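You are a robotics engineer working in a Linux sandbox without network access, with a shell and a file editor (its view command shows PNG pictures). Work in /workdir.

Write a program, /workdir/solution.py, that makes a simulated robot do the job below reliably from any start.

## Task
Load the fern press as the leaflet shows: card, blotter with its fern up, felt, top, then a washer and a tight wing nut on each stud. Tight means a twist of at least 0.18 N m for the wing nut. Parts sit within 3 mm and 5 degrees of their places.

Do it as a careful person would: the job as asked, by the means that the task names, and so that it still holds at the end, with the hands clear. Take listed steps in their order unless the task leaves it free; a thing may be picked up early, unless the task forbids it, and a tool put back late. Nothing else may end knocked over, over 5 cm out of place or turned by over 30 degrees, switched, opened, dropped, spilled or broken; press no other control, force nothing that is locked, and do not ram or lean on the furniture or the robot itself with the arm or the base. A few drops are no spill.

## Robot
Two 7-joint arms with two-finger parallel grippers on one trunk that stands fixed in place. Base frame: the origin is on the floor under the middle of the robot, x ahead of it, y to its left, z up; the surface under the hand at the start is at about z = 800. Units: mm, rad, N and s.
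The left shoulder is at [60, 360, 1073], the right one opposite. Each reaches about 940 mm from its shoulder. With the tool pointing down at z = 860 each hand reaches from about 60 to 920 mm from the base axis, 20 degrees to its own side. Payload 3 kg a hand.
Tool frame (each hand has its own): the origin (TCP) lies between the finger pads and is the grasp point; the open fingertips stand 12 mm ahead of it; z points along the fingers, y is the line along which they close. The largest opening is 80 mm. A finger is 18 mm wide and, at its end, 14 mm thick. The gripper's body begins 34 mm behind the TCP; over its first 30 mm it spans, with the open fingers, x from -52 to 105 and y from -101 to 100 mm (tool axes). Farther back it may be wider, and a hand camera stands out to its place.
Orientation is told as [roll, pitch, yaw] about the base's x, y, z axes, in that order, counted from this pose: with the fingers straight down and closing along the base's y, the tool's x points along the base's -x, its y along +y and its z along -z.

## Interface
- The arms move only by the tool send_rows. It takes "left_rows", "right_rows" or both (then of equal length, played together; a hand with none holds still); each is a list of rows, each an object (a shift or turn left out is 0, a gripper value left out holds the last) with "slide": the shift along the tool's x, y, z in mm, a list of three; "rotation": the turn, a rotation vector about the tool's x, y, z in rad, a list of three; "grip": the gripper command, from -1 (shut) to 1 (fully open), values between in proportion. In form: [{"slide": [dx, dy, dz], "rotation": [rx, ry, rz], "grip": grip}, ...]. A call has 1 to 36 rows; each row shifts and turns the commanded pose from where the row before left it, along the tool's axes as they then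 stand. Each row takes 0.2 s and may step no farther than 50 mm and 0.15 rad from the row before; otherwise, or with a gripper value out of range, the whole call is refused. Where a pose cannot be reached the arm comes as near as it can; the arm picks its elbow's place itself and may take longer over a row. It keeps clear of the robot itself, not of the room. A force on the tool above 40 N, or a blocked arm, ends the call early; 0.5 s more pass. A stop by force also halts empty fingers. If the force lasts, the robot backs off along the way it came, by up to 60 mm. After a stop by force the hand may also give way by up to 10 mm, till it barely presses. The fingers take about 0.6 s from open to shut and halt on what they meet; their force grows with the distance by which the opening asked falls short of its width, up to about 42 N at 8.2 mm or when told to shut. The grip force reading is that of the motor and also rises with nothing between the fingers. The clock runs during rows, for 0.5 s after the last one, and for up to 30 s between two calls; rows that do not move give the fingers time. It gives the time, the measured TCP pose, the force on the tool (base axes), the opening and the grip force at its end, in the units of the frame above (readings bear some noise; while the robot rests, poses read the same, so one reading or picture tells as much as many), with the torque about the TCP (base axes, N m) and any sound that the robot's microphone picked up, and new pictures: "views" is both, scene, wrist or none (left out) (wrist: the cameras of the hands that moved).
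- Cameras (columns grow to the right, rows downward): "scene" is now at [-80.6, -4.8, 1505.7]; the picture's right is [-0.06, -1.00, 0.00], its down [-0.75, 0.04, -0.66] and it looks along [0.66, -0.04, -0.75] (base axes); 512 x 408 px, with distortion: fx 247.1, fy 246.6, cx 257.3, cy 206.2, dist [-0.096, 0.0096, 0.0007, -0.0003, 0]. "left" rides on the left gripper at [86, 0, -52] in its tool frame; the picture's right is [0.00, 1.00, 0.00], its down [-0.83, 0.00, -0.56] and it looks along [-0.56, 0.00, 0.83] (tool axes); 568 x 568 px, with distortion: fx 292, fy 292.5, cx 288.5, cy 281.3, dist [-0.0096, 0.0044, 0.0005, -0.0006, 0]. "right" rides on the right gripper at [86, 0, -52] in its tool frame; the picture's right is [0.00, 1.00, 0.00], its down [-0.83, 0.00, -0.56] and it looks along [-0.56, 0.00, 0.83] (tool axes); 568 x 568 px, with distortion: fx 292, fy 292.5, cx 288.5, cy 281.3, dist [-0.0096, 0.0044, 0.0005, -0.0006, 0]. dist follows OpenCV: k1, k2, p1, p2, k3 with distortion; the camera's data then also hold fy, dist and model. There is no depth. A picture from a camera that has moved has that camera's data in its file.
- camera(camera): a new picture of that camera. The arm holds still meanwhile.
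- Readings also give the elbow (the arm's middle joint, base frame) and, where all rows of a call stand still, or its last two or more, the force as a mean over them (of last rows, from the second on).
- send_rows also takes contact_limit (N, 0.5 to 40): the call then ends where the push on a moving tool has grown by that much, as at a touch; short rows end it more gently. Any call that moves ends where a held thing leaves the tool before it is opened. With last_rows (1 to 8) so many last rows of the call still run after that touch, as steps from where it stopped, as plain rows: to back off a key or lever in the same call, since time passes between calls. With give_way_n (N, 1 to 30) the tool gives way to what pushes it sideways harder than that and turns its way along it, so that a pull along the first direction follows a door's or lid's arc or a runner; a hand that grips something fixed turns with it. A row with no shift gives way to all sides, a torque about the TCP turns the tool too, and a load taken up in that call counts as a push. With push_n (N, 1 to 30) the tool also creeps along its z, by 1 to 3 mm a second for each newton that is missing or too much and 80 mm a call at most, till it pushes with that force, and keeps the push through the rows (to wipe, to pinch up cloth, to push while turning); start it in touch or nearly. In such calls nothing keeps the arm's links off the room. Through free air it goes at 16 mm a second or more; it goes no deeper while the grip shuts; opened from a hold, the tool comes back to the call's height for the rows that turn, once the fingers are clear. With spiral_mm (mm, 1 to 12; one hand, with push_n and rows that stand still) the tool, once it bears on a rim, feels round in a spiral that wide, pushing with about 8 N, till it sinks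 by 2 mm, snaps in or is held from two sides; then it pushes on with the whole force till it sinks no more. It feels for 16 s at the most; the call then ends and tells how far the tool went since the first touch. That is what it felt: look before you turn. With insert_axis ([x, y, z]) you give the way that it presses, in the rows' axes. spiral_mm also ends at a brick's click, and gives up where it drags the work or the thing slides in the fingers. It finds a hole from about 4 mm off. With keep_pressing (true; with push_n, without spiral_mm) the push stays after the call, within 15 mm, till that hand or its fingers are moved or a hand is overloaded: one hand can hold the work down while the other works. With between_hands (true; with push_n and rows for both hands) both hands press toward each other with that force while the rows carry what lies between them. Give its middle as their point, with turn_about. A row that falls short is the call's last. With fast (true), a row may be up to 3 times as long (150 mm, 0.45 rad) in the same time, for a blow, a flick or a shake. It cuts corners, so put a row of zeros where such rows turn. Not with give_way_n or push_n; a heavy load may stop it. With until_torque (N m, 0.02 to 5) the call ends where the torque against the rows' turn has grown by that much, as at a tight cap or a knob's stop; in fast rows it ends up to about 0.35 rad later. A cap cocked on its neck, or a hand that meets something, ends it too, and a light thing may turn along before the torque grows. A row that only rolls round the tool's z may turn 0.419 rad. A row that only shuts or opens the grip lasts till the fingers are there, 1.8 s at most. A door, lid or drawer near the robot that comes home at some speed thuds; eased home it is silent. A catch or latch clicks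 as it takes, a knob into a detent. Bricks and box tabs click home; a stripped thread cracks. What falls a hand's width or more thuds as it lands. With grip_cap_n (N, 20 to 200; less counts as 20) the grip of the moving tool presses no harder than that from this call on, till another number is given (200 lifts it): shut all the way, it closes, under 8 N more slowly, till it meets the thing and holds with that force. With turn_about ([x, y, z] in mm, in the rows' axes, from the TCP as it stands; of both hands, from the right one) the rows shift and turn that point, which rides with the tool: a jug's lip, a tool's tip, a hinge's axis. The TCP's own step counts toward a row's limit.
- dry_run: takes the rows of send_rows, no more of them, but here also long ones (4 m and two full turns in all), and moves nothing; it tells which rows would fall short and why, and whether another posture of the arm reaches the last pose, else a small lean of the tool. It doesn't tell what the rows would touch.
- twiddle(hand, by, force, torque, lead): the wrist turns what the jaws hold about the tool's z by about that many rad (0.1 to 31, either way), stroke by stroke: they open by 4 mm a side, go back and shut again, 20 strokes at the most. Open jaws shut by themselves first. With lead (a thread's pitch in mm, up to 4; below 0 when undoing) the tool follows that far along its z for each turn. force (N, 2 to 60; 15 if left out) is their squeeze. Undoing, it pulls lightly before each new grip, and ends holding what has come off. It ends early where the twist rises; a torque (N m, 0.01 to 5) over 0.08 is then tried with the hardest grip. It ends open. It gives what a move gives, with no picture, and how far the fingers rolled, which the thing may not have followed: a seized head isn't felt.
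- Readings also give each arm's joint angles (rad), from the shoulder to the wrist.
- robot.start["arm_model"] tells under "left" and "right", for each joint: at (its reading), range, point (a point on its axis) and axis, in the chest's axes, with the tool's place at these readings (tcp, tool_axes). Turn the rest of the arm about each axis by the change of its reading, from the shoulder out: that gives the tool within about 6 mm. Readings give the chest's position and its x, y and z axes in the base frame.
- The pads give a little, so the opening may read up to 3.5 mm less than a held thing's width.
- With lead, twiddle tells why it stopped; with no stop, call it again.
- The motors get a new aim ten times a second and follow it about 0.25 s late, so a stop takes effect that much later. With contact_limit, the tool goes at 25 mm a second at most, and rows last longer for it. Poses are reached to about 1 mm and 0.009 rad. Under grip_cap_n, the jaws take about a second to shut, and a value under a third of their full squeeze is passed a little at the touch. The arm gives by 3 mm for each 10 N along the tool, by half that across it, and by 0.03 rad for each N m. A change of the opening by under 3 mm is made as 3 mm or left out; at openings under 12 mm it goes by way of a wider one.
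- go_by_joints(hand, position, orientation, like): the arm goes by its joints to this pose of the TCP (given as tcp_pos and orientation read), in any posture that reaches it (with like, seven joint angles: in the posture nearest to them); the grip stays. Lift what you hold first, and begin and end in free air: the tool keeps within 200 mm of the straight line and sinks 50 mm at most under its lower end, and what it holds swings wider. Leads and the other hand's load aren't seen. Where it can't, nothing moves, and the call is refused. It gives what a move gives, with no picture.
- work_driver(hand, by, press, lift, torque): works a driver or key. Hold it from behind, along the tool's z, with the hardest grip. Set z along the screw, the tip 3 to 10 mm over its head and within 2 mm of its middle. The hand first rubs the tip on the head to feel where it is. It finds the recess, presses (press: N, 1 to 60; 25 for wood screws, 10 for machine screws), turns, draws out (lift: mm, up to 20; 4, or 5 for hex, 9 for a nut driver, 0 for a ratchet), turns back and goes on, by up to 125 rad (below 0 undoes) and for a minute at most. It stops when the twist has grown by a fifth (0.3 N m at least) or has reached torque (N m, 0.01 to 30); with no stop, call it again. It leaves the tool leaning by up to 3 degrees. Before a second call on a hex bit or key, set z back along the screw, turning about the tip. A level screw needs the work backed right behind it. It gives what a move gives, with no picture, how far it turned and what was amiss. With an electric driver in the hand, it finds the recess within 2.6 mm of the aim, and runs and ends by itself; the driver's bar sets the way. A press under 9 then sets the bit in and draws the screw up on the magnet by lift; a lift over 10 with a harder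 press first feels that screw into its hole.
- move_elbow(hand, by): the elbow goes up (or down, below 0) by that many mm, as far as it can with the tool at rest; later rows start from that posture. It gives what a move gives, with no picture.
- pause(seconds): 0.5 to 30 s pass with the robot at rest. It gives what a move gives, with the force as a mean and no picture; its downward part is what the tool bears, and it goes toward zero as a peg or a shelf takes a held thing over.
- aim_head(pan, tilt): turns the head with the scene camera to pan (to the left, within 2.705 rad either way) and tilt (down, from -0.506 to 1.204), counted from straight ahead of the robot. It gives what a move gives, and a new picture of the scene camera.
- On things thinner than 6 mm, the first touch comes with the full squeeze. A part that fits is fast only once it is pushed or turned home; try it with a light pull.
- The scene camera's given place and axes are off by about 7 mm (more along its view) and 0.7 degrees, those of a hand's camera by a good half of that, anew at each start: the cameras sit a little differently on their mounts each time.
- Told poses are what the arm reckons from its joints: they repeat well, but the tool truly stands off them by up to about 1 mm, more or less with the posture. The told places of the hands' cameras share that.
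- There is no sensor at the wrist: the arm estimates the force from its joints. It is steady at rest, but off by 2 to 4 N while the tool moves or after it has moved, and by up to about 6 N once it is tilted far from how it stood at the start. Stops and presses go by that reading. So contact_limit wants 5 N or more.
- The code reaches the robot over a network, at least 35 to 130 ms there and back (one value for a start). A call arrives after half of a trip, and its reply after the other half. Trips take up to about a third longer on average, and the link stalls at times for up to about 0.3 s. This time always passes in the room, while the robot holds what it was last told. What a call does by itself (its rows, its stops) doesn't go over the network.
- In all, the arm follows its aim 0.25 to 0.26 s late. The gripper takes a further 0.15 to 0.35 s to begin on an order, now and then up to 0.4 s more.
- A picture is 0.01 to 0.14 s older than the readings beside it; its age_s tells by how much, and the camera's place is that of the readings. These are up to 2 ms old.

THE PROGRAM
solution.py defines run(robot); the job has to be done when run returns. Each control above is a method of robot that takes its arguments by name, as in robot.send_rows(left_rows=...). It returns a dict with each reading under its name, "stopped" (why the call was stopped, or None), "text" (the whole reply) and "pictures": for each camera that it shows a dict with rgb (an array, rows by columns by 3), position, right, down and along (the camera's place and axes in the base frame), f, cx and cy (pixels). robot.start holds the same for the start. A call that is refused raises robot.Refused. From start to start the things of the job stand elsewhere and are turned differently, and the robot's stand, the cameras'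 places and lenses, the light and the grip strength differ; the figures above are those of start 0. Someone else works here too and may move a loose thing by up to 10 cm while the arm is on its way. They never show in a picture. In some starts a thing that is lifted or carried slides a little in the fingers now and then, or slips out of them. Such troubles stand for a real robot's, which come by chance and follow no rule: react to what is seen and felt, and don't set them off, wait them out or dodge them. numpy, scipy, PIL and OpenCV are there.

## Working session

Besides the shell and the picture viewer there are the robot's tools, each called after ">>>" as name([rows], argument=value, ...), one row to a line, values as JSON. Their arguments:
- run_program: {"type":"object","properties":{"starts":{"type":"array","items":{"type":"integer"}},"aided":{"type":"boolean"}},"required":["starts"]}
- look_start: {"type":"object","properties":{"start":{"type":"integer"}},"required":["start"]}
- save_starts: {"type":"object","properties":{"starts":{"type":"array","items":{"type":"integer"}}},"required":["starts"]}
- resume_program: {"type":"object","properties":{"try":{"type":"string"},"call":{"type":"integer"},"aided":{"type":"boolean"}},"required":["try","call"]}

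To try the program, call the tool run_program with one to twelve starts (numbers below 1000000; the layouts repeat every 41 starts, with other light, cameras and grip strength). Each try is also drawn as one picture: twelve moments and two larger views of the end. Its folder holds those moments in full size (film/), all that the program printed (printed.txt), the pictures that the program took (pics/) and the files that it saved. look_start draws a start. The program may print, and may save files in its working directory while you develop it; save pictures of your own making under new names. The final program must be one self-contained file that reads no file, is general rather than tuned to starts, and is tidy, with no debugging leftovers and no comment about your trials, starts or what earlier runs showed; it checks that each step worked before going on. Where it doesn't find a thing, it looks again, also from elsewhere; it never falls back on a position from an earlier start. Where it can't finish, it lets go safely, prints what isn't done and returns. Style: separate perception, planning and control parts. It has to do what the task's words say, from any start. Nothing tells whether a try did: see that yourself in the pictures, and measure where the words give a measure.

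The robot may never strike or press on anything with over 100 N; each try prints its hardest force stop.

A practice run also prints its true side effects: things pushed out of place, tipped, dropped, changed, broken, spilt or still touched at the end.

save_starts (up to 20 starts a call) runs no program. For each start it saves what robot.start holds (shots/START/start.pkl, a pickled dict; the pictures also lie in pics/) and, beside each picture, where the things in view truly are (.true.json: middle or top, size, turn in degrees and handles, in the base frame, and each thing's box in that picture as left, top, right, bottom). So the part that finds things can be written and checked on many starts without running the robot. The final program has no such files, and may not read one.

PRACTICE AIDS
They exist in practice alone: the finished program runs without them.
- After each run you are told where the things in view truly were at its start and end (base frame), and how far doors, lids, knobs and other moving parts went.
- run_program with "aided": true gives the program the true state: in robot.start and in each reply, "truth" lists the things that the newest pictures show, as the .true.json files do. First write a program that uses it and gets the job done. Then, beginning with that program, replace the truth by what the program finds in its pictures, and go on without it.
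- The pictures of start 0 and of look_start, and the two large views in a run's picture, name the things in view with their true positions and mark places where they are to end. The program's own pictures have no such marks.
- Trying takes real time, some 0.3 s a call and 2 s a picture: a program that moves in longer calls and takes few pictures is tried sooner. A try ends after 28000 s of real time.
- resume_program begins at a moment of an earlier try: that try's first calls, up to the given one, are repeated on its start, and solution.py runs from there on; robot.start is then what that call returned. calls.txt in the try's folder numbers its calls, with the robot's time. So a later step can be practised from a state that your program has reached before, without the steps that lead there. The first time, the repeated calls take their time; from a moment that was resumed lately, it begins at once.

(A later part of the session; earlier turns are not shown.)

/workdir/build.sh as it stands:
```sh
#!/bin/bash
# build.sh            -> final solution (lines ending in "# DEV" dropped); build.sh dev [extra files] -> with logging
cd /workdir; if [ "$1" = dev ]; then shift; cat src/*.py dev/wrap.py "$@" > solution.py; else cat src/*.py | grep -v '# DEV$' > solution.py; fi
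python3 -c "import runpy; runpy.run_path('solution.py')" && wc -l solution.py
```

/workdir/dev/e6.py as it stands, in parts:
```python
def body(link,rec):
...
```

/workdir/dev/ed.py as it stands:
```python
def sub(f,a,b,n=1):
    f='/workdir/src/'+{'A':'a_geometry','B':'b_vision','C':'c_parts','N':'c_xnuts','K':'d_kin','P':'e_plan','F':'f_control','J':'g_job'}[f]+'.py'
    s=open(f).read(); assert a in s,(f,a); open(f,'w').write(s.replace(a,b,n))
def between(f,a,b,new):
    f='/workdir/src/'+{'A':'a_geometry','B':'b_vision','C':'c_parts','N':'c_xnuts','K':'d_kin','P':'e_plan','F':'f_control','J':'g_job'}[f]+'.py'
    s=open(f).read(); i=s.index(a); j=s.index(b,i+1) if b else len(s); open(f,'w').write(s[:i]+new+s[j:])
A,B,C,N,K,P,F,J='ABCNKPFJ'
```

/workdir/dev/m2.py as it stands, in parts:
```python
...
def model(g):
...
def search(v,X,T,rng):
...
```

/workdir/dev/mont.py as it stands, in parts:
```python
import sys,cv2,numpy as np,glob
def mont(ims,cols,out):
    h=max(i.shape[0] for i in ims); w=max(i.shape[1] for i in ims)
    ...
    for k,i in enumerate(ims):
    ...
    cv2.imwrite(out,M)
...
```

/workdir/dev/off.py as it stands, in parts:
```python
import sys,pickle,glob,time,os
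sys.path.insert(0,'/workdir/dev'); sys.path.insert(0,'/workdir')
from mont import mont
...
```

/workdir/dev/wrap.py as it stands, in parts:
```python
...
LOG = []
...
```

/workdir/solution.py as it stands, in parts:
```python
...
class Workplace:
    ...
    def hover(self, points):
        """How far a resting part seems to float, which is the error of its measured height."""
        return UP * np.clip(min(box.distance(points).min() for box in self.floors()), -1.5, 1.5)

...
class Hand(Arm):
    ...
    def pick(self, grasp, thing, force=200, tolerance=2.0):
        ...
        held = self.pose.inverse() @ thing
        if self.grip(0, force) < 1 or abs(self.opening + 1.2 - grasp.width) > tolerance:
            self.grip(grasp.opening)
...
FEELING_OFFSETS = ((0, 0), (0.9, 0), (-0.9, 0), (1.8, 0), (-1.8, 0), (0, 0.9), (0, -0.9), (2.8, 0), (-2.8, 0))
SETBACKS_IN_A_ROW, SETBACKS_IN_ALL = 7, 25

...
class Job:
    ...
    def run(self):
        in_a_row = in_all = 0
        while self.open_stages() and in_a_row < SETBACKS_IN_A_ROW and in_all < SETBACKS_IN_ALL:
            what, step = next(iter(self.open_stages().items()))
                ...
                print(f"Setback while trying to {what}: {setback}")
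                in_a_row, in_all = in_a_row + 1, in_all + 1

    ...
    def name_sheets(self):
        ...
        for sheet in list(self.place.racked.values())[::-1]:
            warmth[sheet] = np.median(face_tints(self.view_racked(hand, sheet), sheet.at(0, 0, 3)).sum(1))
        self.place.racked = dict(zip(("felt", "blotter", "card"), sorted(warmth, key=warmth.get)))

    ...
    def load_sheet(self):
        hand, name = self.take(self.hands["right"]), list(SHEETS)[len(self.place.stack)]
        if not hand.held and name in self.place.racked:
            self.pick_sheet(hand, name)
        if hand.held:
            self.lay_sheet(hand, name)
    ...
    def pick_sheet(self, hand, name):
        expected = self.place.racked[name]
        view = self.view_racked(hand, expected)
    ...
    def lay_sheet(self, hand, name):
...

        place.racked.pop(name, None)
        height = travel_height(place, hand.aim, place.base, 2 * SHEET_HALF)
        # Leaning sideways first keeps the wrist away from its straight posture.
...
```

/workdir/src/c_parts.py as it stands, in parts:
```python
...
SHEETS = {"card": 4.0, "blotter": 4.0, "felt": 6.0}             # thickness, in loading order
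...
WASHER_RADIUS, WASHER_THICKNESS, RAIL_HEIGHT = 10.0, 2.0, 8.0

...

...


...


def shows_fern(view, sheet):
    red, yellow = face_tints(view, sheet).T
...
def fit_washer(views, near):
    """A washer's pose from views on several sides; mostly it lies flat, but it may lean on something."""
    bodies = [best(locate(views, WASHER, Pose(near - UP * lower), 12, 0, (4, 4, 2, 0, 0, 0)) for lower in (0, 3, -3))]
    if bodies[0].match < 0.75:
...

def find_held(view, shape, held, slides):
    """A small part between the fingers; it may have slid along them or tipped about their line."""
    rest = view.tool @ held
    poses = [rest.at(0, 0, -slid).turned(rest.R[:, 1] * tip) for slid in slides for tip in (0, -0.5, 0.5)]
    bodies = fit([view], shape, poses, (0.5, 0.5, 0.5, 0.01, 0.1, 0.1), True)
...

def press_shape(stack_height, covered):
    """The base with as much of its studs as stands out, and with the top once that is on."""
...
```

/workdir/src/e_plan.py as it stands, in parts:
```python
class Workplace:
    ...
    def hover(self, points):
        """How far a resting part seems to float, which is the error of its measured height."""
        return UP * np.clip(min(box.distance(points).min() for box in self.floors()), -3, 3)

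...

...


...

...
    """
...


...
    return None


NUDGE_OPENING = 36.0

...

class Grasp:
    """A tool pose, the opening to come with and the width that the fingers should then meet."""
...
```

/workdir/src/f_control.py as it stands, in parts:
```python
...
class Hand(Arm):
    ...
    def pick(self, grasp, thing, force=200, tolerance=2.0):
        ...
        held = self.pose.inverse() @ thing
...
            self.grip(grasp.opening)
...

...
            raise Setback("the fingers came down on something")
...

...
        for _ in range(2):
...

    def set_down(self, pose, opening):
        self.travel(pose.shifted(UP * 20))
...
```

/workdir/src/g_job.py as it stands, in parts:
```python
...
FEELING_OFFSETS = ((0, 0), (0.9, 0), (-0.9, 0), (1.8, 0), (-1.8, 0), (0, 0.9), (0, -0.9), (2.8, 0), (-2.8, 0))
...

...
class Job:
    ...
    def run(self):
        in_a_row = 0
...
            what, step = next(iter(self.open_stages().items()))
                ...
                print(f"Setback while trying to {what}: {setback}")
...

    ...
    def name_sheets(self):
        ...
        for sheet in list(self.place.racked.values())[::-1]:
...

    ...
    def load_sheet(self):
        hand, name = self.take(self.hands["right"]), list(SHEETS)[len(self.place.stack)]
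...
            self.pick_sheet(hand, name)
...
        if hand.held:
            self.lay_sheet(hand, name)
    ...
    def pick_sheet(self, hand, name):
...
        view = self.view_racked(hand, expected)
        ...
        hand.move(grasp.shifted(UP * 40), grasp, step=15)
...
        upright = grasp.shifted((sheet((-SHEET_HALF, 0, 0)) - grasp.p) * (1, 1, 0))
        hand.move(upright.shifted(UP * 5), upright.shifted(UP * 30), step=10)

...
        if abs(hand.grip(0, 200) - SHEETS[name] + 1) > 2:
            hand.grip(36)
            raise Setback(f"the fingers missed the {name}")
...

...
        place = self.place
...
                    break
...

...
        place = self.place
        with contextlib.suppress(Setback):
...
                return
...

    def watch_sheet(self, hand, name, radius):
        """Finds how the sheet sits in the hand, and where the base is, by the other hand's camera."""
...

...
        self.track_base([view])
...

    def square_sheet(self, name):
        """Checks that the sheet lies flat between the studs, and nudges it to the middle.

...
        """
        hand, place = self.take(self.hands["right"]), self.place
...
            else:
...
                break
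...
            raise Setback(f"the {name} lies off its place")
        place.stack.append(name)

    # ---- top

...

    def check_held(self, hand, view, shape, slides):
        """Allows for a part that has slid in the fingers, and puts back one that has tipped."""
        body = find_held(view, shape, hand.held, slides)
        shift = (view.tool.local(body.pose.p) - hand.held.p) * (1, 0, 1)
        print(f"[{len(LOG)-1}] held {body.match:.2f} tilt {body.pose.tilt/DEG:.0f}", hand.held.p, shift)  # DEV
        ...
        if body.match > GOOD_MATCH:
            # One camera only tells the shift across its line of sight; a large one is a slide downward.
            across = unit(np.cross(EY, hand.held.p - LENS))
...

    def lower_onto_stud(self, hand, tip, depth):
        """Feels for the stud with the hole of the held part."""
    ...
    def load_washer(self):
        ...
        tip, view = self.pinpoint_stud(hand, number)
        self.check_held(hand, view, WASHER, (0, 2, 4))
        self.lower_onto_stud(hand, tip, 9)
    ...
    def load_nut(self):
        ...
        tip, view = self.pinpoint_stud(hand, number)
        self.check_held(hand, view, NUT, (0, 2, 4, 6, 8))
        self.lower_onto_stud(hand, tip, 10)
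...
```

View /workdir/pics/a.png

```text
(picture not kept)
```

```bash
cd /workdir && python3 - <<'E'
import sys; sys.path.insert(0,'/workdir/dev')
from ed import *
sub(C,'''def shows_fern(view, sheet):''','''def warmth_of(view, sheet):
    return np.median(face_tints(view, sheet).sum(1))


def name_by_colour(view, sheet):
    """Of a sheet that lies face up in the light."""
    return BLUE_TO_BROWN[np.searchsorted((-0.3, 0.3), warmth_of(view, sheet))]


def shows_fern(view, sheet):''')
sub(C,'''WASHER_RADIUS, WASHER_THICKNESS''','''BLUE_TO_BROWN = ("felt", "blotter", "card")
WASHER_RADIUS, WASHER_THICKNESS''')
sub(P,'''self.floors()), -1.5, 1.5)''','''self.floors()), -3, 3)''')
between(P,'NUDGE_OPENING = 36.0','class Grasp:','''def scoop_pose(sheet, thickness, opening, pitch, depth, aside):
    """The tool, pitched more steeply than a sheet, with the sheet's near edge so deep on its lower pad."""
    edge = sheet.at(-SHEET_HALF, aside, -thickness / 2)
    return (edge @ Pose(R=turn(EY * pitch) @ SHEET_IN_HAND.R.T)).at(0, -opening / 2, depth - TIP)


def scoops(sheet, thickness):
    """Ways to get the jaws round an edge of a fallen sheet (its z face up), the easiest first.

    Each is an opening, the tool's poses from beside the edge on, and where the sheet's middle ends.
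    """
    sides = sorted((sheet @ Pose.level((0, 0, 0), quarter * np.pi / 2) for quarter in range(4)),
                   key=lambda side: side.R[2, 0])
    for depth, aside, side in itertools.product((SHEET_GRIP, PAD_LENGTH), (0, 22, -22), sides):
        tool = scoop_pose(side, thickness, thickness, 0, depth, aside)
        yield 20, [tool.at(0, 0, -depth - 8), tool], side.p
    last_pitch = np.arcsin((40 - thickness / 2) / (2 * SHEET_HALF))     # shutting the jaws does the rest
    for depth, aside, pitch, side in itertools.product((16, 10, 6, 3.5), (0, 22, -22, 38, -38),
                                                       np.arange(20, 76, 6) * DEG, sides):
        poses, hinge = [], side((SHEET_HALF, 0, -thickness / 2))
        for share in np.linspace(0, 1, 5):
            raised = side.turned(side.R[:, 1] * 0.7 * share * (pitch - last_pitch), hinge).at(3 * share, 0, 0)
            poses.append(scoop_pose(raised, thickness, 80, pitch + share * (last_pitch - pitch),
                                    depth + share ** 2 * (16 - depth), aside))
        beside = poses[0].shifted(-side.R[:, 0] * (depth * np.cos(pitch) + 5))
        yield 80, [beside] + poses, raised.turned(side.R[:, 1] * last_pitch, hinge).p


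def plan_scoop(place, sheet, thickness, flips, model):
    """The first of the scoops for which there is room, or None; a flip will lay its z face down."""
    obstacles = sorted(place.obstacles(), key=lambda box: box.distance(sheet.p))
    for (opening, poses, middle), flip in itertools.product(scoops(sheet, thickness), flips):
        poses = [pose @ Pose.level((0, 0, 0), np.pi * flip) for pose in poses]
        way = poses + [poses[0].shifted(UP * lift) for lift in (15, 35, 60, 100)]
        if not place.failures(poses[1]) and all(clearance(pose, opening, obstacles) > 0.6 for pose in way):
            if min(map(model.room, way)) > 0.1:
                return opening, poses, middle
    return None


NUDGE_OPENING = 36.0


def nudge_stroke(place, edge, height, beyond):
    """Where the fingers' sides begin and end to push in sheets at an edge of the press, or None.

    The tips pass at a height over the base's underside, and go so far beyond the sheets' place.
    """
    outward = place.base.R @ edge
    end = place.base((0, 0, height + TIP)) + outward * (SHEET_HALF + 9.2)
    for yaw in sorted((bearing(outward), bearing(-outward)), key=abs):
        stroke = [Pose(end + outward * back, tool_axes(yaw)) for back in (16, -beyond)]
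        if clearance(stroke[0], NUDGE_OPENING, place.obstacles()) > 0.5:
            return stroke
    return None


''')
sub(F,'''        if self.grip(0, force) < 1 or abs(self.opening + 1.2 - grasp.width) > tolerance:''','''        halted = self.play([self.aim], 0, grip_cap_n=force)
        if halted or self.opening < 1 or abs(self.opening + 1.2 - grasp.width) > tolerance:''')
sub(F,'''    def set_down(self, pose, opening):''','''    def scoop(self, opening, poses):
        """Passes the lower finger under the edge of a sheet and raises it."""
        self.place.failed_grasps.append(poses[1])
        self.travel(poses[0].shifted(UP * 25), opening=opening)
        if self.probe(poses[0], step=3) or self.probe(poses[1], step=2):
            self.move(poses[0].shifted(UP * 3), step=5)
            raise Setback("the fingers came down on something")
        self.move(*poses[1:], step=4)

    def nudge(self, stroke):
        self.travel(stroke[0].shifted(UP * 10), opening=NUDGE_OPENING)
        self.settle(stroke[0], 0.25, 4)
        for _ in range(2):
            self.move(self.aim.shifted(stroke[1].p - self.pose.p), step=2)
        self.move(stroke[0])

    def set_down(self, pose, opening):''')
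sub(J,'SETBACKS_IN_A_ROW, SETBACKS_IN_ALL = 7, 25','''SHEET_STATIONS = ((30, -140), (-70, -230), (110, -290), (0, 60), (20, -420))      # in the board's frame
SETBACKS_IN_A_ROW, TIME_LIMIT = 7, 4500.0''')
sub(J,'''        in_a_row = in_all = 0
        while self.open_stages() and in_a_row < SETBACKS_IN_A_ROW and in_all < SETBACKS_IN_ALL:''','''        in_a_row = 0
        while self.open_stages() and in_a_row < SETBACKS_IN_A_ROW and self.link.readings["clock"] < TIME_LIMIT:''')
sub(J,'in_a_row, in_all = in_a_row + 1, in_all + 1','in_a_row += 1')
sub(J,'''np.median(face_tints(self.view_racked(hand, sheet), sheet.at(0, 0, 3)).sum(1))''','warmth_of(self.view_racked(hand, sheet), sheet.at(0, 0, 3))')
sub(J,'''("felt", "blotter", "card"), sorted''','BLUE_TO_BROWN, sorted')
sub(J,'''        if not hand.held and name in self.place.racked:
            self.pick_sheet(hand, name)
''','''        if name in self.place.racked:
            self.pick_sheet(hand, name)
        elif not hand.held:
            self.retrieve_sheet(hand, name)
''')
sub(J,'expected = self.place.racked[name]','expected = self.place.racked.pop(name)')
sub(J,'''        place.racked.pop(name, None)
''','')
between(J,'''        if abs(hand.grip(0, 200) - SHEETS[name] + 1) > 2:''','''    def watch_sheet''','''        self.shut_on_sheet(hand, name, sheet.p)
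        upright = grasp.shifted((sheet((-SHEET_HALF, 0, 0)) - grasp.p) * (1, 1, 0))
        hand.move(upright.shifted(UP * 5), upright.shifted(UP * 30), step=10)

    def shut_on_sheet(self, hand, name, middle):
        if abs(hand.grip(0, 200) - SHEETS[name] + 1) > 2:
            hand.grip(36)
            raise Setback(f"the fingers missed the {name}")
        hand.held = Pose(hand.pose.local(middle) * (1, 0, 1), SHEET_IN_HAND.R)

    def find_strayed_sheet(self, hand, name):
        """A sheet that is neither in its slot nor flat in the press, and the plainest view of it."""
        place = self.place
        known = [pose.p for pose in (place.deck, *place.racked.values())]
        space = Box(place.board, (-220, 330), (-560, 350), (-25, 130))
        for station in SHEET_STATIONS:
            over = place.board.at(*station, 2 * SHEET_HALF + 80)
            for confirming in (False, True):
                views = hand.circle(over.p)
                sheets = [body.pose for body in strayed_sheets(views, name, space)
                          if body.match * shown_share(views, body) > (GOOD_MATCH if confirming else 0.45)
                          and np.linalg.norm(known - body.pose.p, axis=1).min() > 9]
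                print(f"[{len(LOG)-1}] strayed", *[f"{place.board.local(s.p)} tilt {s.tilt/DEG:.0f}" for s in sheets[:1]])  # DEV
                if not sheets:
                    break
                sheet = sheets[0] @ Pose(R=turn(EX * np.pi * (sheets[0].R[2, 2] < 0)))
                if confirming:
                    return sheet, max(views, key=lambda view: abs(unit(sheet.local(view.pose.p))[2]))
                over = sheet.at_height(over.p[2] - 40)
        raise Setback(f"the {name} is missing")

    def retrieve_sheet(self, hand, name):
        """Takes up a sheet that has fallen, unless it has come to lie in the press."""
        place = self.place
        with contextlib.suppress(Setback):
            if self.inspect_laid_sheet(hand, name).tilt < DEG:
                return
        sheet, view = self.find_strayed_sheet(hand, name)
        flips = (False, True)
        if name == "blotter":
            flips = (shows_fern(view, sheet) != (sheet.local(view.pose.p)[2] > 0),)
        scoop = plan_scoop(place, sheet, SHEETS[name], flips, hand.model)
        if scoop is None:
            raise Setback(f"no finger gets under the {name}")
        opening, poses, middle = scoop
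        print("scoop", opening, flips, "tool in sheet", sheet.local(poses[1].p), f"slope {np.arcsin(-poses[1].R[2,2])/DEG:.0f}")  # DEV
        hand.scoop(opening, poses)
        self.shut_on_sheet(hand, name, middle)
        hand.move(hand.aim.at(0, 0, -25).shifted(UP * 15), step=8)

''')
between(J,'''    def square_sheet(self, name):''','''    # ---- top''','''    def inspect_laid_sheet(self, hand, name):
        view = hand.look(self.place.deck((-10, 0, 0)), 190)
        self.track_base([view])
        if name_by_colour(view, self.place.deck) != name:
            raise Setback(f"the {name} is not in the press")
        return sure(find_laid_sheet(view, name, self.place.deck), f"laid {name}")

    def square_sheet(self, name):
        """Checks that the sheet lies flat between the studs, and nudges it to the middle.

        Laying it drags those under it toward the robot, so one nudge is for the whole stack.
        """
        hand, place = self.take(self.hands["right"]), self.place
        stack_even, nudged = not place.stack, []
        for nudges_left in range(5, -1, -1):
            sheet = self.inspect_laid_sheet(hand, name)
            off, hanging = place.base.local(sheet((0, 0, -20))) * (1, 1, 0), sheet.tilt > DEG
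            if hanging or stack_even:
                edge = np.sign(off) * (np.abs(off) == np.abs(off).max())
                height = place.stack_height + max(1, 2 * SHEET_HALF * np.sin(sheet.tilt) - 15)
            else:
                edge, height = -EX, BASE_THICKNESS + 1
            stroke = nudge_stroke(place, edge, height, 0.7 * sum(edge @ old > 0 for old in nudged[-2:]))
            if (stack_even and not hanging and np.abs(off).max() < 1.4) or not nudges_left or not stroke:
                break
            hand.nudge(stroke)
            nudged.append(edge)
            stack_even = stack_even or not hanging
        if hanging or np.abs(off).max() > 2.5:
            raise Setback(f"the {name} lies off its place")
        place.stack.append(name)

''')
E
grep -n "racked" src/*.py | cut -c1-150; ./lg.sh 029_start372 | awk '$1+0>370 && $1+0<500' | cut -c1-90
```

```text
src/c_parts.py:160:def find_racked_sheet(views, name, expected):
src/e_plan.py:9:        self.racked = {}                # name: pose of each sheet still in its slot
src/e_plan.py:66:                for pose in self.racked.values() for x, y in ((70, 48), (48, 70), (59, 59))]
src/e_plan.py:173:    if any(flat_distance(point, sheet.p) < 200 for sheet in place.racked.values() for point in line):
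src/g_job.py:131:        place.racked = {name: slot_pose(place.board, slot) for name, slot in zip(SHEETS, SLOTS)}
src/g_job.py:141:        for sheet in list(self.place.racked.values())[::-1]:
src/g_job.py:142:            warmth[sheet] = warmth_of(self.view_racked(hand, sheet), sheet.at(0, 0, 3))
src/g_job.py:143:        self.place.racked = dict(zip(BLUE_TO_BROWN, sorted(warmth, key=warmth.get)))
src/g_job.py:177:    def view_racked(self, hand, sheet):
src/g_job.py:183:        if name in self.place.racked:
src/g_job.py:192:        expected = self.place.racked.pop(name)
src/g_job.py:193:        view = self.view_racked(hand, expected)
src/g_job.py:195:        sheet = sure(find_racked_sheet([view], name, expected), name, 0.4)
src/g_job.py:200:        sheet = sure(find_racked_sheet([view, close], name, sheet), name, 0.4)
src/g_job.py:216:        known = [pose.p for pose in (place.deck, *place.racked.values())]
371s #238 on stud [0.1 -0.2 1.2]
375s #241 on stud [1. 0.5 3.5]
381s #247 on stud [-0.8 0.5 3.2]
387s #252 on stud [2.8 0.2 4.1]
396s #261 on stud [-2.3 0.4 3.6]
403s #268 on stud [0.5 0.6 3.2]
406s #271 on stud [-0.5 -1. 2.6]
415s #280 on stud [3. 0.3 4.4]
425s #290 on stud [-3.5 0.3 5. ]
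426s #291 SB the hole did not go over the stud
437s #298 [66] press base 0.93 [475.3 0.7 810.1] yaw 0.1
443s #304 [69] washer 0.63 [-83.1 -25.3 0.5] tilt 4
464s #316 [75] washer 0.54 [104.5 -66. 49.8] tilt 7
480s #324 [78] washer 0.32 [12.4 -89.2 46.1] tilt 52
487s #330 [81] washer 0.39 [1.4 -83.6 39. ] tilt 52
495s #336 [84] washer 0.42 [71.4 -81.5 36.1] tilt 52
```

```bash
cd /workdir && python3 - <<'E'
import sys; sys.path.insert(0,'/workdir/dev')
from ed import *
sub(J,'''        expected = self.place.racked.pop(name)
        view = self.view_racked(hand, expected)
        view.screens = []
        sheet = sure(find_racked_sheet([view], name, expected), name, 0.4)''','''        view = self.view_racked(hand, self.place.racked[name])
        view.screens = []
        sheet = sure(find_racked_sheet([view], name, self.place.racked.pop(name)), name, 0.4)''')
sub(F,'''        self.travel(poses[0].shifted(UP * 25), opening=opening)
''','''        self.move(poses[0].at_height(self.aim.p[2] + 50), poses[0].shifted(UP * 25), opening=opening)
''')
E
./lg.sh 029_start372 | awk '$1+0>300 && $1+0<372 || $1+0>500 && $1+0<700' | cut -c1-80
cat > dev/s4.py <<'E'
from off import *
r=Run('029_start372'); ims=[]
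for i in (62,63,65):
    v=r[i]; p=r.place(i); c=v.tool((0,0,18)) if i>62 else p.board((-100,-25,8))
    ims.append(label(draw(v,[],2,c,(300,240)),i))
v=r[69]; ims.append(label(draw(v,[],2,r.place(69).board((-90,-25,4)),(300,240)),69))
out(ims,4)
E
python3 dev/s4.py
```

```text
303s #181 [52] nut 0.86 [-62.9 -225.6 6.5] tilt 90 roll 0
310s #187 [55] washer 0.90 [-100.4 -74.6 7.4] tilt 0
328s #201 [58] stud 0.94 [535.2 -59.7 809.7] yaw 0.0
328s #201 [58] held 0.53 tilt 6 [0.5 -0. 7. ] [-0.1 -0. -0.3]
338s #210 on stud [-0.2 0. 9.3]
340s #213 [59] washer on its stud 0.79 [534.6 -59.6 852.2] yaw 0.0
347s #219 [62] washer 0.87 [-100.1 -24.6 8. ] tilt 0
367s #235 [65] stud 0.91 [415.1 -59.5 810.2] yaw 0.0
367s #235 [65] held 0.35 tilt 0 [0.3 0. 11.5] [-0.2 0. -0.5]
371s #238 on stud [0.1 -0.2 1.2]
502s #342 [87] washer 0.41 [65.9 -81.6 36.3] tilt 52
520s #350 [90] washer 0.34 [-207.3 -141.3 -8.1] tilt 68
534s #358 [93] washer 0.47 [-98.2 -91.8 4.1] tilt 32
547s #364 [96] washer 0.89 [-82.1 -25.1 0.1] tilt 0
553s #370 [99] washer 0.91 [-82.1 -25.3 0. ] tilt 0
574s #386 [102] stud 0.92 [415. -59.7 809.8] yaw 0.0
574s #386 [102] held 0.77 tilt 0 [-0.3 0. 11.4] [0.2 -0. 0.5]
580s #390 on stud [0.1 0.2 8.9]
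582s #393 [103] washer on its stud 0.84 [415.3 -59.9 852. ] yaw 0.0
596s #401 [106] washer 0.91 [-100.2 75. 7.7] tilt 0
614s #414 [109] stud 0.92 [535.4 60.4 809.9] yaw 0.0
614s #414 [109] held 0.87 tilt 1 [0.4 -0. 6.9] [-0. -0. 0.2]
622s #421 on stud [0.1 -0.1 9.4]
624s #424 [110] washer on its stud 0.92 [535.9 60.7 852.3] yaw 0.0
631s #430 [113] washer 0.93 [-100.2 24.9 7.7] tilt 0
653s #444 [116] stud 0.89 [414.9 60.1 809.7] yaw 0.0
653s #444 [116] held 0.90 tilt 0 [0.2 0. 11.7] [0. -0. 0.4]
663s #453 on stud [-0.2 0.1 9.4]
665s #456 [117] washer on its stud 0.89 [415. 60.4 852.1] yaw 0.0
672s #462 [120] nut 0.85 [-128.1 -157.8 6.2] tilt 90 roll 1
684s #469 [121] nut in hand 0.97 op 32.9/34.0 lean 90 -> 90
```

View /workdir/pics/a.png

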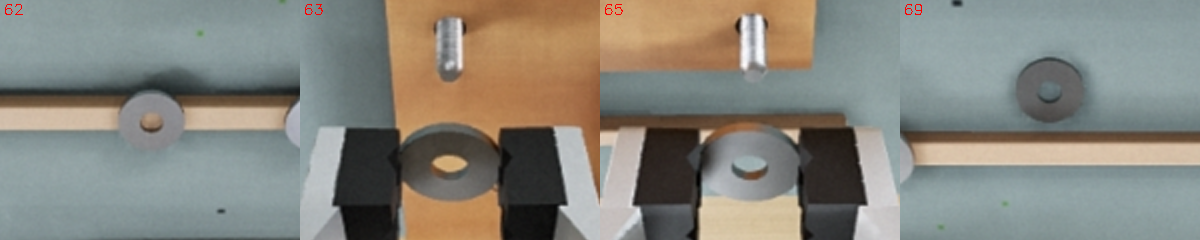

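```bash
cd /workdir && grep -h '\] held 0' runs/029_*/out.txt | awk '{print $6}' | sort | tr '\n' ' '; echo; cat > dev/s4.py <<'E'
from off import *
import re
ims=[]
for f in sorted(glob.glob('runs/029_*')):
    r=None
    for l in open(f+'/out.txt'):
        m=re.search(r'\[(\d+)\] held (0\.\d+) tilt \d+ \[\s*(\S+)\s+\S+\s+([\d.]+)',l)
        if m and float(m[2])<.62 and '473' not in f:
            r=r or Run(f[5:]); v=r[int(m[1])]; held=Pose((float(m[3]),0,float(m[4])),TOOL_DOWN); sh=WASHER if held.p[2]<12.8 else NUT
            P=[(v.tool@held.shifted(vec(x,0,z))).turned(v.tool.R[:,1]*t) for x in np.arange(-8,8.1,1.5) for z in (0,3) for t in (-.3,0,.3)]
            b=fit([v],sh,P,(1,.3,1,.01,.2,.1),True)[0]; q=v.tool.inverse()@b.pose
            print(f[-3:],m[1],m[2],'->',round(b.match,2),q.p-held.p,round(np.arcsin(q.R[0,2])/DEG),v.opening)
            ims.append(label(draw(v,[Body(sh,v.tool@held,in_front=True)],2,v.tool((0,0,8)),(200,170)),f[-3:]+' '+m[1]))
out(ims,6)
E
python3 dev/s4.py
```

```text
0.33 0.35 0.47 0.53 0.54 0.56 0.70 0.70 0.71 0.72 0.73 0.73 0.73 0.74 0.74 0.75 0.76 0.76 0.76 0.77 0.77 0.77 0.77 0.77 0.77 0.77 0.77 0.77 0.79 0.79 0.80 0.80 0.81 0.81 0.81 0.81 0.82 0.82 0.82 0.82 0.84 0.84 0.84 0.84 0.85 0.85 0.85 0.85 0.85 0.85 0.86 0.86 0.87 0.87 0.87 0.87 0.87 0.87 0.87 0.87 0.87 0.87 0.88 0.88 0.88 0.88 0.89 0.89 0.89 0.89 0.89 0.89 0.89 0.89 0.89 0.89 0.90 0.90 0.90 0.90 0.90 0.90 0.90 0.90 0.90 0.92 0.92 0.92 0.92 0.93 0.93 0.94 0.94 0.95 
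317 72 0.47 -> 0.9 [-2.17 -0.26 -0.21] -1 17.8
360 71 0.33 -> 0.44 [1.63 0.09 2.82] -18 18.9
360 116 0.56 -> 0.76 [-1.49  0.18  0.24] 1 13.2
360 122 0.54 -> 0.63 [-7.88 -0.6   2.88] -18 13.2
372 58 0.53 -> 0.9 [-5.21  0.03  2.35] 2 18.2
372 65 0.35 -> 0.92 [-5.03 -0.06  0.56] 4 18.5
```

View /workdir/pics/a.png

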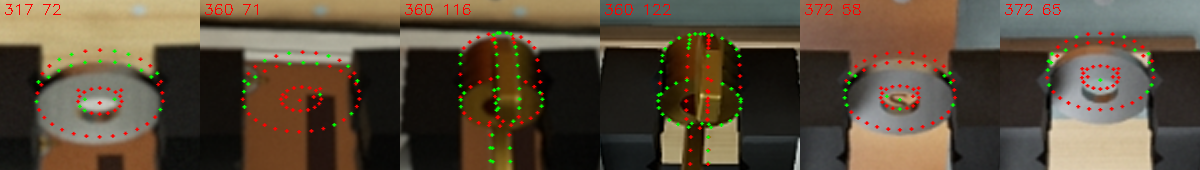

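```bash
cd /workdir && python3 - <<'E'
import sys; sys.path.insert(0,'/workdir/dev')
from ed import *
sub(C,'''def find_held(view, shape, held, slides):
    """A small part between the fingers; it may have slid along them or tipped about their line."""
    rest = view.tool @ held
    poses = [rest.at(0, 0, -slid).turned(rest.R[:, 1] * tip) for slid in slides for tip in (0, -0.5, 0.5)]''','''def find_held(view, shape, held, play):
    """A small part between the fingers; it may have slid down by its play, or aside, or tipped."""
    rest = view.tool @ held
    shifts = [(0, 0, -down) for down in np.arange(0, max(play, 4.5), 2)] + [(aside, 0, 0) for aside in (2, 4, 6)]
    poses = [rest.at(*shift).turned(rest.R[:, 1] * tip) for shift in shifts for tip in (0, -0.5, 0.5)]''')
sub(C,'Pose(near - UP * lower), 12, 0, (4, 4, 2, 0, 0, 0)) for lower in (0, 3, -3))]','Pose(near - UP * low), 20, 0, (4, 4, 2, 0, 0, 0)) for low in (0, 3, -3, 7))]')
sub(J,'def check_held(self, hand, view, shape, slides):','def check_held(self, hand, view, shape, rim_height):')
sub(J,'''        body = find_held(view, shape, hand.held, slides)
''','''        play = max(TIP + rim_height - hand.held.p[2] - 1, 0)
        body = find_held(view, shape, hand.held, play)
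''')
between(J,'''            # One camera only tells''','''    def lower_onto_stud''','''            hand.held = hand.held.shifted(likely_slide(hand.held, shift, play))

''')
sub(C,'''def press_shape(''','''def likely_slide(held, shift, play):
    """One camera only tells a held part's shift across its sight; a large one is downward if it can be."""
    across = unit(np.cross(EY, held.p - LENS))
    small = np.clip(shift @ across, -1.2, 1.2)
    large = shift @ across - small
    down = np.clip(large / across[2], 0, play)
    return 0.7 * small * across + ((large - down * across[2]) / across[0], 0, down)


def press_shape(''')
sub(J,'WASHER, (0, 2, 4))','WASHER, WASHER_THICKNESS)')
sub(J,'NUT, (0, 2, 4, 6, 8))','NUT, BOSS_HEIGHT)')
E
cat > dev/dropsheet.py <<'E'
# test hook: lets each sheet go once on its way, and ends after the top
SECOND = ()
_lay = Job.lay_sheet; _dropped = set()
def _lay_drop(self, hand, name):
    if name in _dropped: return _lay(self, hand, name)
    _dropped.add(name); place = self.place
    rng = np.random.default_rng(int(place.base.p[0] * 1e6) % 100000)
    height = travel_height(place, hand.aim, place.base, 2 * SHEET_HALF)
    over = Pose(place.base((-10, -20, 0)), tool_axes(place.base.yaw + np.pi / 2, 30 * DEG, 115 * DEG))
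    g = sloped_sheet(place.deck, 4, LAY_SLOPE, 65) @ hand.held.inverse()
    poses = hand.route([hand.aim.at_height(height), over.at_height(height), g.shifted(UP * 90), g.shifted(UP * 55)], 35)
    k = int(rng.uniform(0.03, 1) ** 1.3 * (len(poses) - 4))
    print('DROP', name, k, len(poses))
    hand.play(poses[:k]); hand.play(poses[k:k + 4], 12); hand.play([hand.aim] * 5)
    raise Setback('dropped')
Job.lay_sheet = _lay_drop
_os = Job.open_stages
Job.open_stages = lambda self: {} if 'felt' in self.place.stack else _os(self)
SETBACKS_IN_A_ROW, TIME_LIMIT = 4, 700
_after = None
E
./build.sh dev dev/dropsheet.py
```

```text
2347 solution.py
```

>>> run_program(starts=[5,11,26,8])

```text
start 5: the program ran to its end; ended at 444 s after 272 calls; force stops 0; side effects: fern felt is still touched; picture: runs/030_start5/film.png
truly, at the start (base frame, mm): brown backing card middle [595.0, -215.0, 879.0], turned -90.0 degrees; fern blotter middle [485.0, -215.0, 879.0], turned -90.0 degrees; blue felt pad middle [540.0, -215.0, 879.0], turned -90.0 degrees; press top middle [530.0, 215.0, 839.0], turned -90.0 degrees; washer middle [380.0, -75.0, 818.0], turned -90.0 degrees; wing nut middle [420.0, 125.0, 816.0], turned 173.0 degrees; wing nut middle [350.0, 118.0, 816.0], turned -68.0 degrees; wing nut middle [377.0, -142.0, 816.0], turned -95.0 degrees; wing nut middle [440.0, -161.0, 816.0], turned 39.0 degrees; fern press leaflet middle [803.0, 193.0, 933.0], turned -88.0 degrees; press base middle [525.0, 0.0, 838.0], turned -90.0 degrees; fern press board middle [480.0, 0.0, 814.0], turned -90.0 degrees; blunt pencil middle [714.0, -540.0, 803.0], turned 95.0 degrees; rinsing jar middle [620.0, -620.0, 850.0], turned 90.0 degrees
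truly, at the end (base frame, mm): brown backing card middle [526.0, 1.0, 828.0], turned 0.0 degrees; fern blotter middle [525.0, 0.0, 832.0], turned 90.0 degrees; blue felt pad middle [535.0, 3.0, 894.0], turned 89.0 degrees; press top middle [530.0, 215.0, 839.0], turned -90.0 degrees; washer middle [380.0, 75.0, 818.0], turned -90.0 degrees; washer middle [380.0, 25.0, 818.0], turned -90.0 degrees; washer middle [380.0, -25.0, 818.0], turned -90.0 degrees; washer middle [380.0, -75.0, 818.0], turned -90.0 degrees; wing nut middle [420.0, 125.0, 816.0], turned 173.0 degrees; wing nut middle [350.0, 118.0, 816.0], turned -68.0 degrees; wing nut middle [377.0, -142.0, 816.0], turned -95.0 degrees; fern press board middle [480.0, 0.0, 814.0], turned -90.0 degrees; press base middle [525.0, 0.0, 838.0], turned -90.0 degrees; fern press leaflet middle [803.0, 193.0, 933.0], turned -88.0 degrees
truly, parts that move: staple gun lever turns from 0 (shut) to 22 (open) degrees: -0 at the start, -0 to -0 on the way, -0 at the end; top plan chest drawer slides from 0 (shut) to 613 (open) mm: 0 at the start, 0 to 0 on the way, 0 at the end

start 11: the program ran to its end; ended at 195 s after 133 calls; force stops 0; side effects: none; picture: runs/030_start11/film.png
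truly, at the start (base frame, mm): brown backing card middle [695.0, -265.0, 879.0], turned -90.0 degrees; fern blotter middle [585.0, -265.0, 879.0], turned -90.0 degrees; blue felt pad middle [640.0, -265.0, 879.0], turned -90.0 degrees; press top middle [630.0, 165.0, 839.0], turned -90.0 degrees; washer middle [480.0, 25.0, 818.0], turned -90.0 degrees; washer middle [480.0, -25.0, 818.0], turned -90.0 degrees; washer middle [480.0, -75.0, 818.0], turned -90.0 degrees; washer middle [480.0, -125.0, 818.0], turned -90.0 degrees; wing nut middle [534.0, 57.0, 816.0], turned -3.0 degrees; wing nut middle [437.0, -7.0, 816.0], turned 174.0 degrees; wing nut middle [443.0, -244.0, 816.0], turned 31.0 degrees; wing nut middle [539.0, -301.0, 816.0], turned -163.0 degrees; press base middle [625.0, -50.0, 838.0], turned -90.0 degrees; fern press board middle [580.0, -50.0, 814.0], turned -90.0 degrees; rinsing jar middle [720.0, -670.0, 850.0], turned 90.0 degrees; fern press leaflet middle [879.0, 149.0, 933.0], turned -92.0 degrees
truly, at the end (base frame, mm): brown backing card middle [652.0, -238.0, 878.0], turned -94.0 degrees; fern blotter middle [585.0, -265.0, 879.0], turned -90.0 degrees; blue felt pad middle [635.0, -266.0, 879.0], turned -90.0 degrees; press top middle [630.0, 165.0, 839.0], turned -90.0 degrees; washer middle [480.0, 25.0, 818.0], turned -90.0 degrees; washer middle [480.0, -25.0, 818.0], turned -90.0 degrees; washer middle [480.0, -75.0, 818.0], turned -90.0 degrees; washer middle [480.0, -125.0, 818.0], turned -90.0 degrees; wing nut middle [534.0, 57.0, 816.0], turned -3.0 degrees; wing nut middle [437.0, -7.0, 816.0], turned 174.0 degrees; wing nut middle [443.0, -244.0, 816.0], turned 31.0 degrees; wing nut middle [539.0, -301.0,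 816.0], turned -163.0 degrees; unstapled canvas middle [520.0, 750.0, 810.0], turned 90.0 degrees; tube tray middle [460.0, -850.0, 815.0], turned 90.0 degrees

start 26: the program ran to its end; ended at 200 s after 132 calls; force stops 0; side effects: none; picture: runs/030_start26/film.png
truly, at the start (base frame, mm): brown backing card middle [745.0, -215.0, 879.0], turned -90.0 degrees; fern blotter middle [635.0, -215.0, 879.0], turned -90.0 degrees; blue felt pad middle [690.0, -215.0, 879.0], turned -90.0 degrees; press top middle [680.0, 215.0, 839.0], turned -90.0 degrees; washer middle [530.0, 75.0, 818.0], turned -90.0 degrees; washer middle [530.0, 25.0, 818.0], turned -90.0 degrees; washer middle [530.0, -25.0, 818.0], turned -90.0 degrees; washer middle [530.0, -75.0, 818.0], turned -90.0 degrees; wing nut middle [543.0, 119.0, 816.0], turned 143.0 degrees; wing nut middle [474.0, 103.0, 808.0], turned 37.0 degrees; wing nut middle [498.0, -221.0, 816.0], turned -94.0 degrees; wing nut middle [473.0, -174.0, 808.0], turned 162.0 degrees; fern press leaflet middle [906.0, 200.0, 933.0], turned -94.0 degrees; press base middle [675.0, 0.0, 838.0], turned -90.0 degrees; fern press board middle [630.0, 0.0, 814.0], turned -90.0 degrees
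truly, at the end (base frame, mm): brown backing card middle [643.0, -368.0, 807.0], turned 14.0 degrees; fern blotter middle [635.0, -215.0, 879.0], turned -90.0 degrees; blue felt pad middle [690.0, -215.0, 879.0], turned -90.0 degrees; press top middle [680.0, 215.0, 839.0], turned -90.0 degrees; washer middle [530.0, 75.0, 818.0], turned -90.0 degrees; washer middle [530.0, 25.0, 818.0], turned -90.0 degrees; washer middle [530.0, -25.0, 818.0], turned -90.0 degrees; washer middle [530.0, -75.0, 818.0], turned -90.0 degrees; wing nut middle [543.0, 119.0, 816.0], turned 143.0 degrees; wing nut middle [474.0, 103.0, 808.0], turned 37.0 degrees; wing nut middle [498.0, -221.0, 816.0], turned -94.0 degrees; wing nut middle [473.0, -174.0, 808.0], turned 162.0 degrees; tube tray middle [510.0, -800.0, 815.0], turned 90.0 degrees; unstapled canvas middle [570.0, 800.0, 810.0], turned 90.0 degrees

start 8: the program ran to its end; ended at 296 s after 206 calls; force stops 0; side effects: none; picture: runs/030_start8/film.png
truly, at the start (base frame, mm): brown backing card middle [545.0, -265.0, 879.0], turned -90.0 degrees; fern blotter middle [435.0, -265.0, 879.0], turned -90.0 degrees; blue felt pad middle [490.0, -265.0, 879.0], turned -90.0 degrees; press top middle [480.0, 165.0, 839.0], turned -90.0 degrees; washer middle [330.0, 25.0, 818.0], turned -90.0 degrees; washer middle [330.0, -25.0, 818.0], turned -90.0 degrees; washer middle [330.0, -75.0, 818.0], turned -90.0 degrees; washer middle [330.0, -125.0, 818.0], turned -90.0 degrees; wing nut middle [372.0, 84.0, 816.0], turned 95.0 degrees; wing nut middle [313.0, 67.0, 816.0], turned -163.0 degrees; wing nut middle [303.0, -192.0, 816.0], turned 98.0 degrees; fern press leaflet middle [704.0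, 148.0, 933.0], turned -93.0 degrees; press base middle [475.0, -50.0, 838.0], turned -90.0 degrees; fern press board middle [430.0, -50.0, 814.0], turned -90.0 degrees; hair dryer switch middle [818.0, 513.0, 851.0], turned to -12.0 degrees (shut -12.0, open 12.0)
truly, at the end (base frame, mm): brown backing card middle [566.0, -185.0, 826.0], turned -89.0 degrees; fern blotter middle [435.0, -265.0, 879.0], turned -90.0 degrees; blue felt pad middle [485.0, -265.0, 879.0], turned -90.0 degrees; press top middle [480.0, 165.0, 839.0], turned -90.0 degrees; washer middle [330.0, 25.0, 818.0], turned -90.0 degrees; washer middle [330.0, -25.0, 818.0], turned -90.0 degrees; washer middle [330.0, -75.0, 818.0], turned -90.0 degrees; washer middle [330.0, -125.0, 818.0], turned -90.0 degrees; wing nut middle [372.0, 82.0, 816.0], turned 94.0 degrees; wing nut middle [315.0, 68.0, 816.0], turned -163.0 degrees; wing nut middle [303.0, -194.0, 816.0], turned 98.0 degrees; wing nut middle [598.0, -274.0, 807.0], turned -29.0 degrees; staple gun lever middle [575.0, 778.0, 937.0], turned to -0.0 degrees (shut 0.0, open 22.0); unstapled canvas middle [370.0, 750.0, 810.0], turned 90.0 degrees; rinsing jar middle [570.0, -670.0, 850.0], turned 90.0 degrees; tube tray middle [310.0, -850.0, 815.0], turned 90.0 degrees
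truly, parts that move: hair dryer switch turns from -12 (shut) to 12 (open) degrees: -12 at the start, -12 to -12 on the way, -12 at the end; staple gun lever turns from 0 (shut) to 22 (open) degrees: -0 at the start, -0 to -0 on the way, -0 at the end
```

```bash
cd /workdir; for s in 5 11 26 8; do echo == $s; ./lg.sh 030_start$s DROP | grep -v 'press base\|SB dropped\|\] blotter\|\] felt' | cut -d' ' -f1,3- | cut -c1-95 | awk '{k=$0; sub(/^[^ ]* (\[[0-9]*\] )?/,"",k); k=substr(k,1,14); if (c[k]++<3) print}'; done
cat > dev/s5.py <<'E'
from off import *
ims=[]
for n in sys.argv[1:]:
    r=Run(n); i=len(r.L)-2; ims.append(label(cv2.resize(draw(r[i],[],1)[:430],None,fx=.56,fy=.56,interpolation=cv2.INTER_AREA),f'{n} {i}'))
out(ims,4)
E
python3 dev/s5.py 030_start5 030_start11 030_start26 030_start8
```

```text
== 5
98s DROP card 10 19
102s !! _lay_drop<load_sheet ['heard: thud']
114s [25] laid card 0.66 [515.7 0.2 835. ] yaw 0.1 tilt 5.5
122s [28] strayed [140.9 -100.5 31.6] tilt 151
130s [31] strayed [141.1 -100.4 31.5] tilt 151
130s scoop 80 (False, True) tool in sheet [-0. -52.6 34.2] slope 45
154s [33] held card 0.83 [534.8 6.6 919.4] yaw -2.3 tilt 33.2
156s [34] held card 0.86 [533.6 0.5 874.4] yaw -0.6 tilt 33.2
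178s [35] laid card 0.93 [527.9 0.5 828.3] yaw -0.2
191s [36] laid card 0.90 [526. 0.4 828.3] yaw 0.1
203s DROP blotter 2 19
206s !! _lay_drop<load_sheet ['heard: thud']
220s [43] strayed [4.7 -212.5 70.1] tilt 90
228s [46] strayed
235s [49] strayed [4.3 -212.9 69.8] tilt 90
242s [52] strayed [4. -212.5 71.6] tilt 88
242s scoop 20 (np.False_,) tool in sheet [0. 52. 0.] slope 88
270s [54] held blotter 0.94 [535.9 1.2 925.3] yaw -0.9 tilt 33.5
272s [55] held blotter 0.86 [533.3 0.1 878. ] yaw 0.2 tilt 32.9
293s [56] laid blotter 0.99 [523.3 0.6 832.3] yaw 0.0
304s [57] laid blotter 1.00 [525.8 0.3 832.3] yaw 0.0
315s DROP felt 15 35
320s !! _lay_drop<load_sheet ['heard: thud']
332s [64] strayed [79.6 -186.9 23.2] tilt 179
339s [67] strayed [79.8 -187. 22.7] tilt 180
339s scoop 80 (False, True) tool in sheet [-0. -30.4 4.2] slope 74
358s SB the fingers missed the felt
370s [72] strayed [71.7 -190.1 22.9] tilt 179
377s [75] strayed [71.9 -190.5 22.6] tilt 180
377s scoop 80 (False, True) tool in sheet [-30.4 22. 4.2] slope 74
396s SB the fingers missed the felt
407s [80] strayed [63.8 -192.5 22.6] tilt 180
414s [83] strayed [64. -193. 22.7] tilt 180
441s [85] held felt 0.55 [551.4 -2.2 918.4] yaw 0.2 tilt 32.1
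444s [86] held felt 0.35 [529.1 -2.7 884.8] yaw -1.3 tilt 32.4
444s SB the held felt is not where it was looked for
Traceback recent call last):
 "solution.py", line 2324, in run
 part and part(robot)

 "solution.py", line 2269, in run


 "solution.py", line 1692, in finish
 self.source.opening)
AttributeError: object has no attribute 'pose'
444s END real 579 cpu 46 pictures 87
== 11
53s DROP card 6 38
56s !! _lay_drop<load_sheet ['heard: thud']
61s [14] laid card 0.62 [618.9 -46.6 827.6] yaw 0.1
64s [15] laid card 0.63 [618.9 -46.6 827.6] yaw 0.2
77s [16] laid card 0.68 [618.2 -45.3 834.7] yaw 0.2 tilt 7.1
90s [17] laid card 0.68 [619.2 -50.7 839.9] yaw 0.2 tilt 11.1
100s [18] laid card 0.68 [618.5 -45.9 834.7] yaw 0.1 tilt 6.3
112s [19] laid card 0.66 [629.7 -56.7 840. ] yaw -0.2 tilt 10.7
125s SB the card lies off its place
129s [22] laid card 0.65 [618.4 -53.2 835. ] yaw 0.1 tilt 7.3
137s [25] strayed [71.6 -189.1 68.6] tilt 101
144s [28] strayed [71.5 -189.1 68.7] tilt 102
144s scoop 20 (False, True) tool in sheet [63. -0. -0.] slope 78
156s SB the fingers came down on something
161s [30] laid card 0.72 [618.7 -46.1 834.5] yaw 0.1 tilt 6.2
169s [33] strayed [71.3 -189.5 68.6] tilt 101
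176s [36] strayed [71.5 -189.1 68.5] tilt 101
176s scoop 20 (False, True) tool in sheet [63. -0. 0.] slope 79
189s SB the fingers came down on something
195s Not done: lay the card, lay the blotter, lay the felt, put the top on, find the nuts, put 
195s END real 247 cpu 30 pictures 37
== 26
55s DROP card 3 37
58s !! _lay_drop<load_sheet ['heard: thud']
63s [14] laid card 0.54 [669.6 3.1 828.1] yaw 0.0
71s [17] strayed
79s [20] strayed [12.2 -369.4 -1.5] tilt 176
87s [23] strayed [12.2 -369.2 -1.9] tilt 177
87s SB no finger gets under the card
94s [25] laid card 0.66 [668.3 -3.6 835.4] yaw 0.0 tilt 7.4
102s [28] strayed
110s [31] strayed [12.5 -369.4 -1.7] tilt 176
118s [34] strayed [12.2 -369.3 -1.8] tilt 177
118s SB no finger gets under the card
131s [36] laid card 0.63 [672.2 -0.4 828.1] yaw -0.1
134s [37] laid card 0.62 [668. -3.5 835.2] yaw 0.1 tilt 7.6
144s [38] laid card 0.65 [672.3 -0.4 828.1] yaw 0.1
159s [39] laid card 0.66 [668.5 -3.1 834.9] yaw -0.0 tilt 7.1
171s [40] laid card 0.56 [669.3 3.3 828.1] yaw -0.0
183s [41] laid card 0.60 [672.3 -0.2 828.1] yaw -0.0
193s [42] laid card 0.66 [665.8 -0.2 834.9] yaw 0.0 tilt 5.8
193s SB the card lies off its place
200s Not done: lay the card, lay the blotter, lay the felt, put the top on, find the nuts, put 
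200s END real 249 cpu 34 pictures 43
== 8
57s DROP card 10 38
61s !! _lay_drop<load_sheet ['heard: thud']
65s [14] laid card 0.72 [468.2 -52.7 834.8] yaw 0.1 tilt 6.6
73s [17] strayed [150. -171.1 118.3] tilt 45
80s [20] strayed
88s [23] strayed
95s [26] strayed [55. -214.3 54.3] tilt 84
102s [29] strayed
110s [32] strayed [39.3 5.4 3. ] tilt 169
126s [38] strayed [187.6 -164.5 5.8] tilt 125
134s [41] strayed [79.7 -138.4 65. ] tilt 114
134s scoop 80 (False, True) tool in sheet [-0. 45.4 29.8] slope 13
151s SB the fingers missed the card
158s [43] laid card 0.60 [468.8 -46.8 827.8] yaw 0.1
161s [44] laid card 0.60 [474.9 -46.1 827.8] yaw 0.1
172s [45] laid card 0.59 [469.3 -46.9 827.8] yaw 0.0
183s [46] laid card 0.60 [468.8 -46.4 827.8] yaw 0.1
197s [47] laid card 0.69 [467.4 -53.4 835.1] yaw 0.0 tilt 7.8
207s [48] laid card 0.56 [469.1 -46.6 827.8] yaw 0.2
217s SB the card lies off its place
221s [51] laid card 0.65 [468.9 -46.8 827.8] yaw 0.0
224s [52] laid card 0.63 [468.9 -47. 827.8] yaw 0.0
237s [53] laid card 0.59 [481.2 -47.2 827.8] yaw 0.5
250s [54] laid card 0.71 [470.1 -45.8 833.3] yaw 0.1 tilt 6.1
274s [56] laid card 0.71 [470.2 -45.9 833.7] yaw -0.6 tilt 6.0
286s [57] laid card 0.59 [471.3 -46.8 827.8] yaw 0.4
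286s SB the card lies off its place
296s Not done: lay the card, lay the blotter, lay the felt, put the top on, find the nuts, put 
296s END real 373 cpu 49 pictures 58
```

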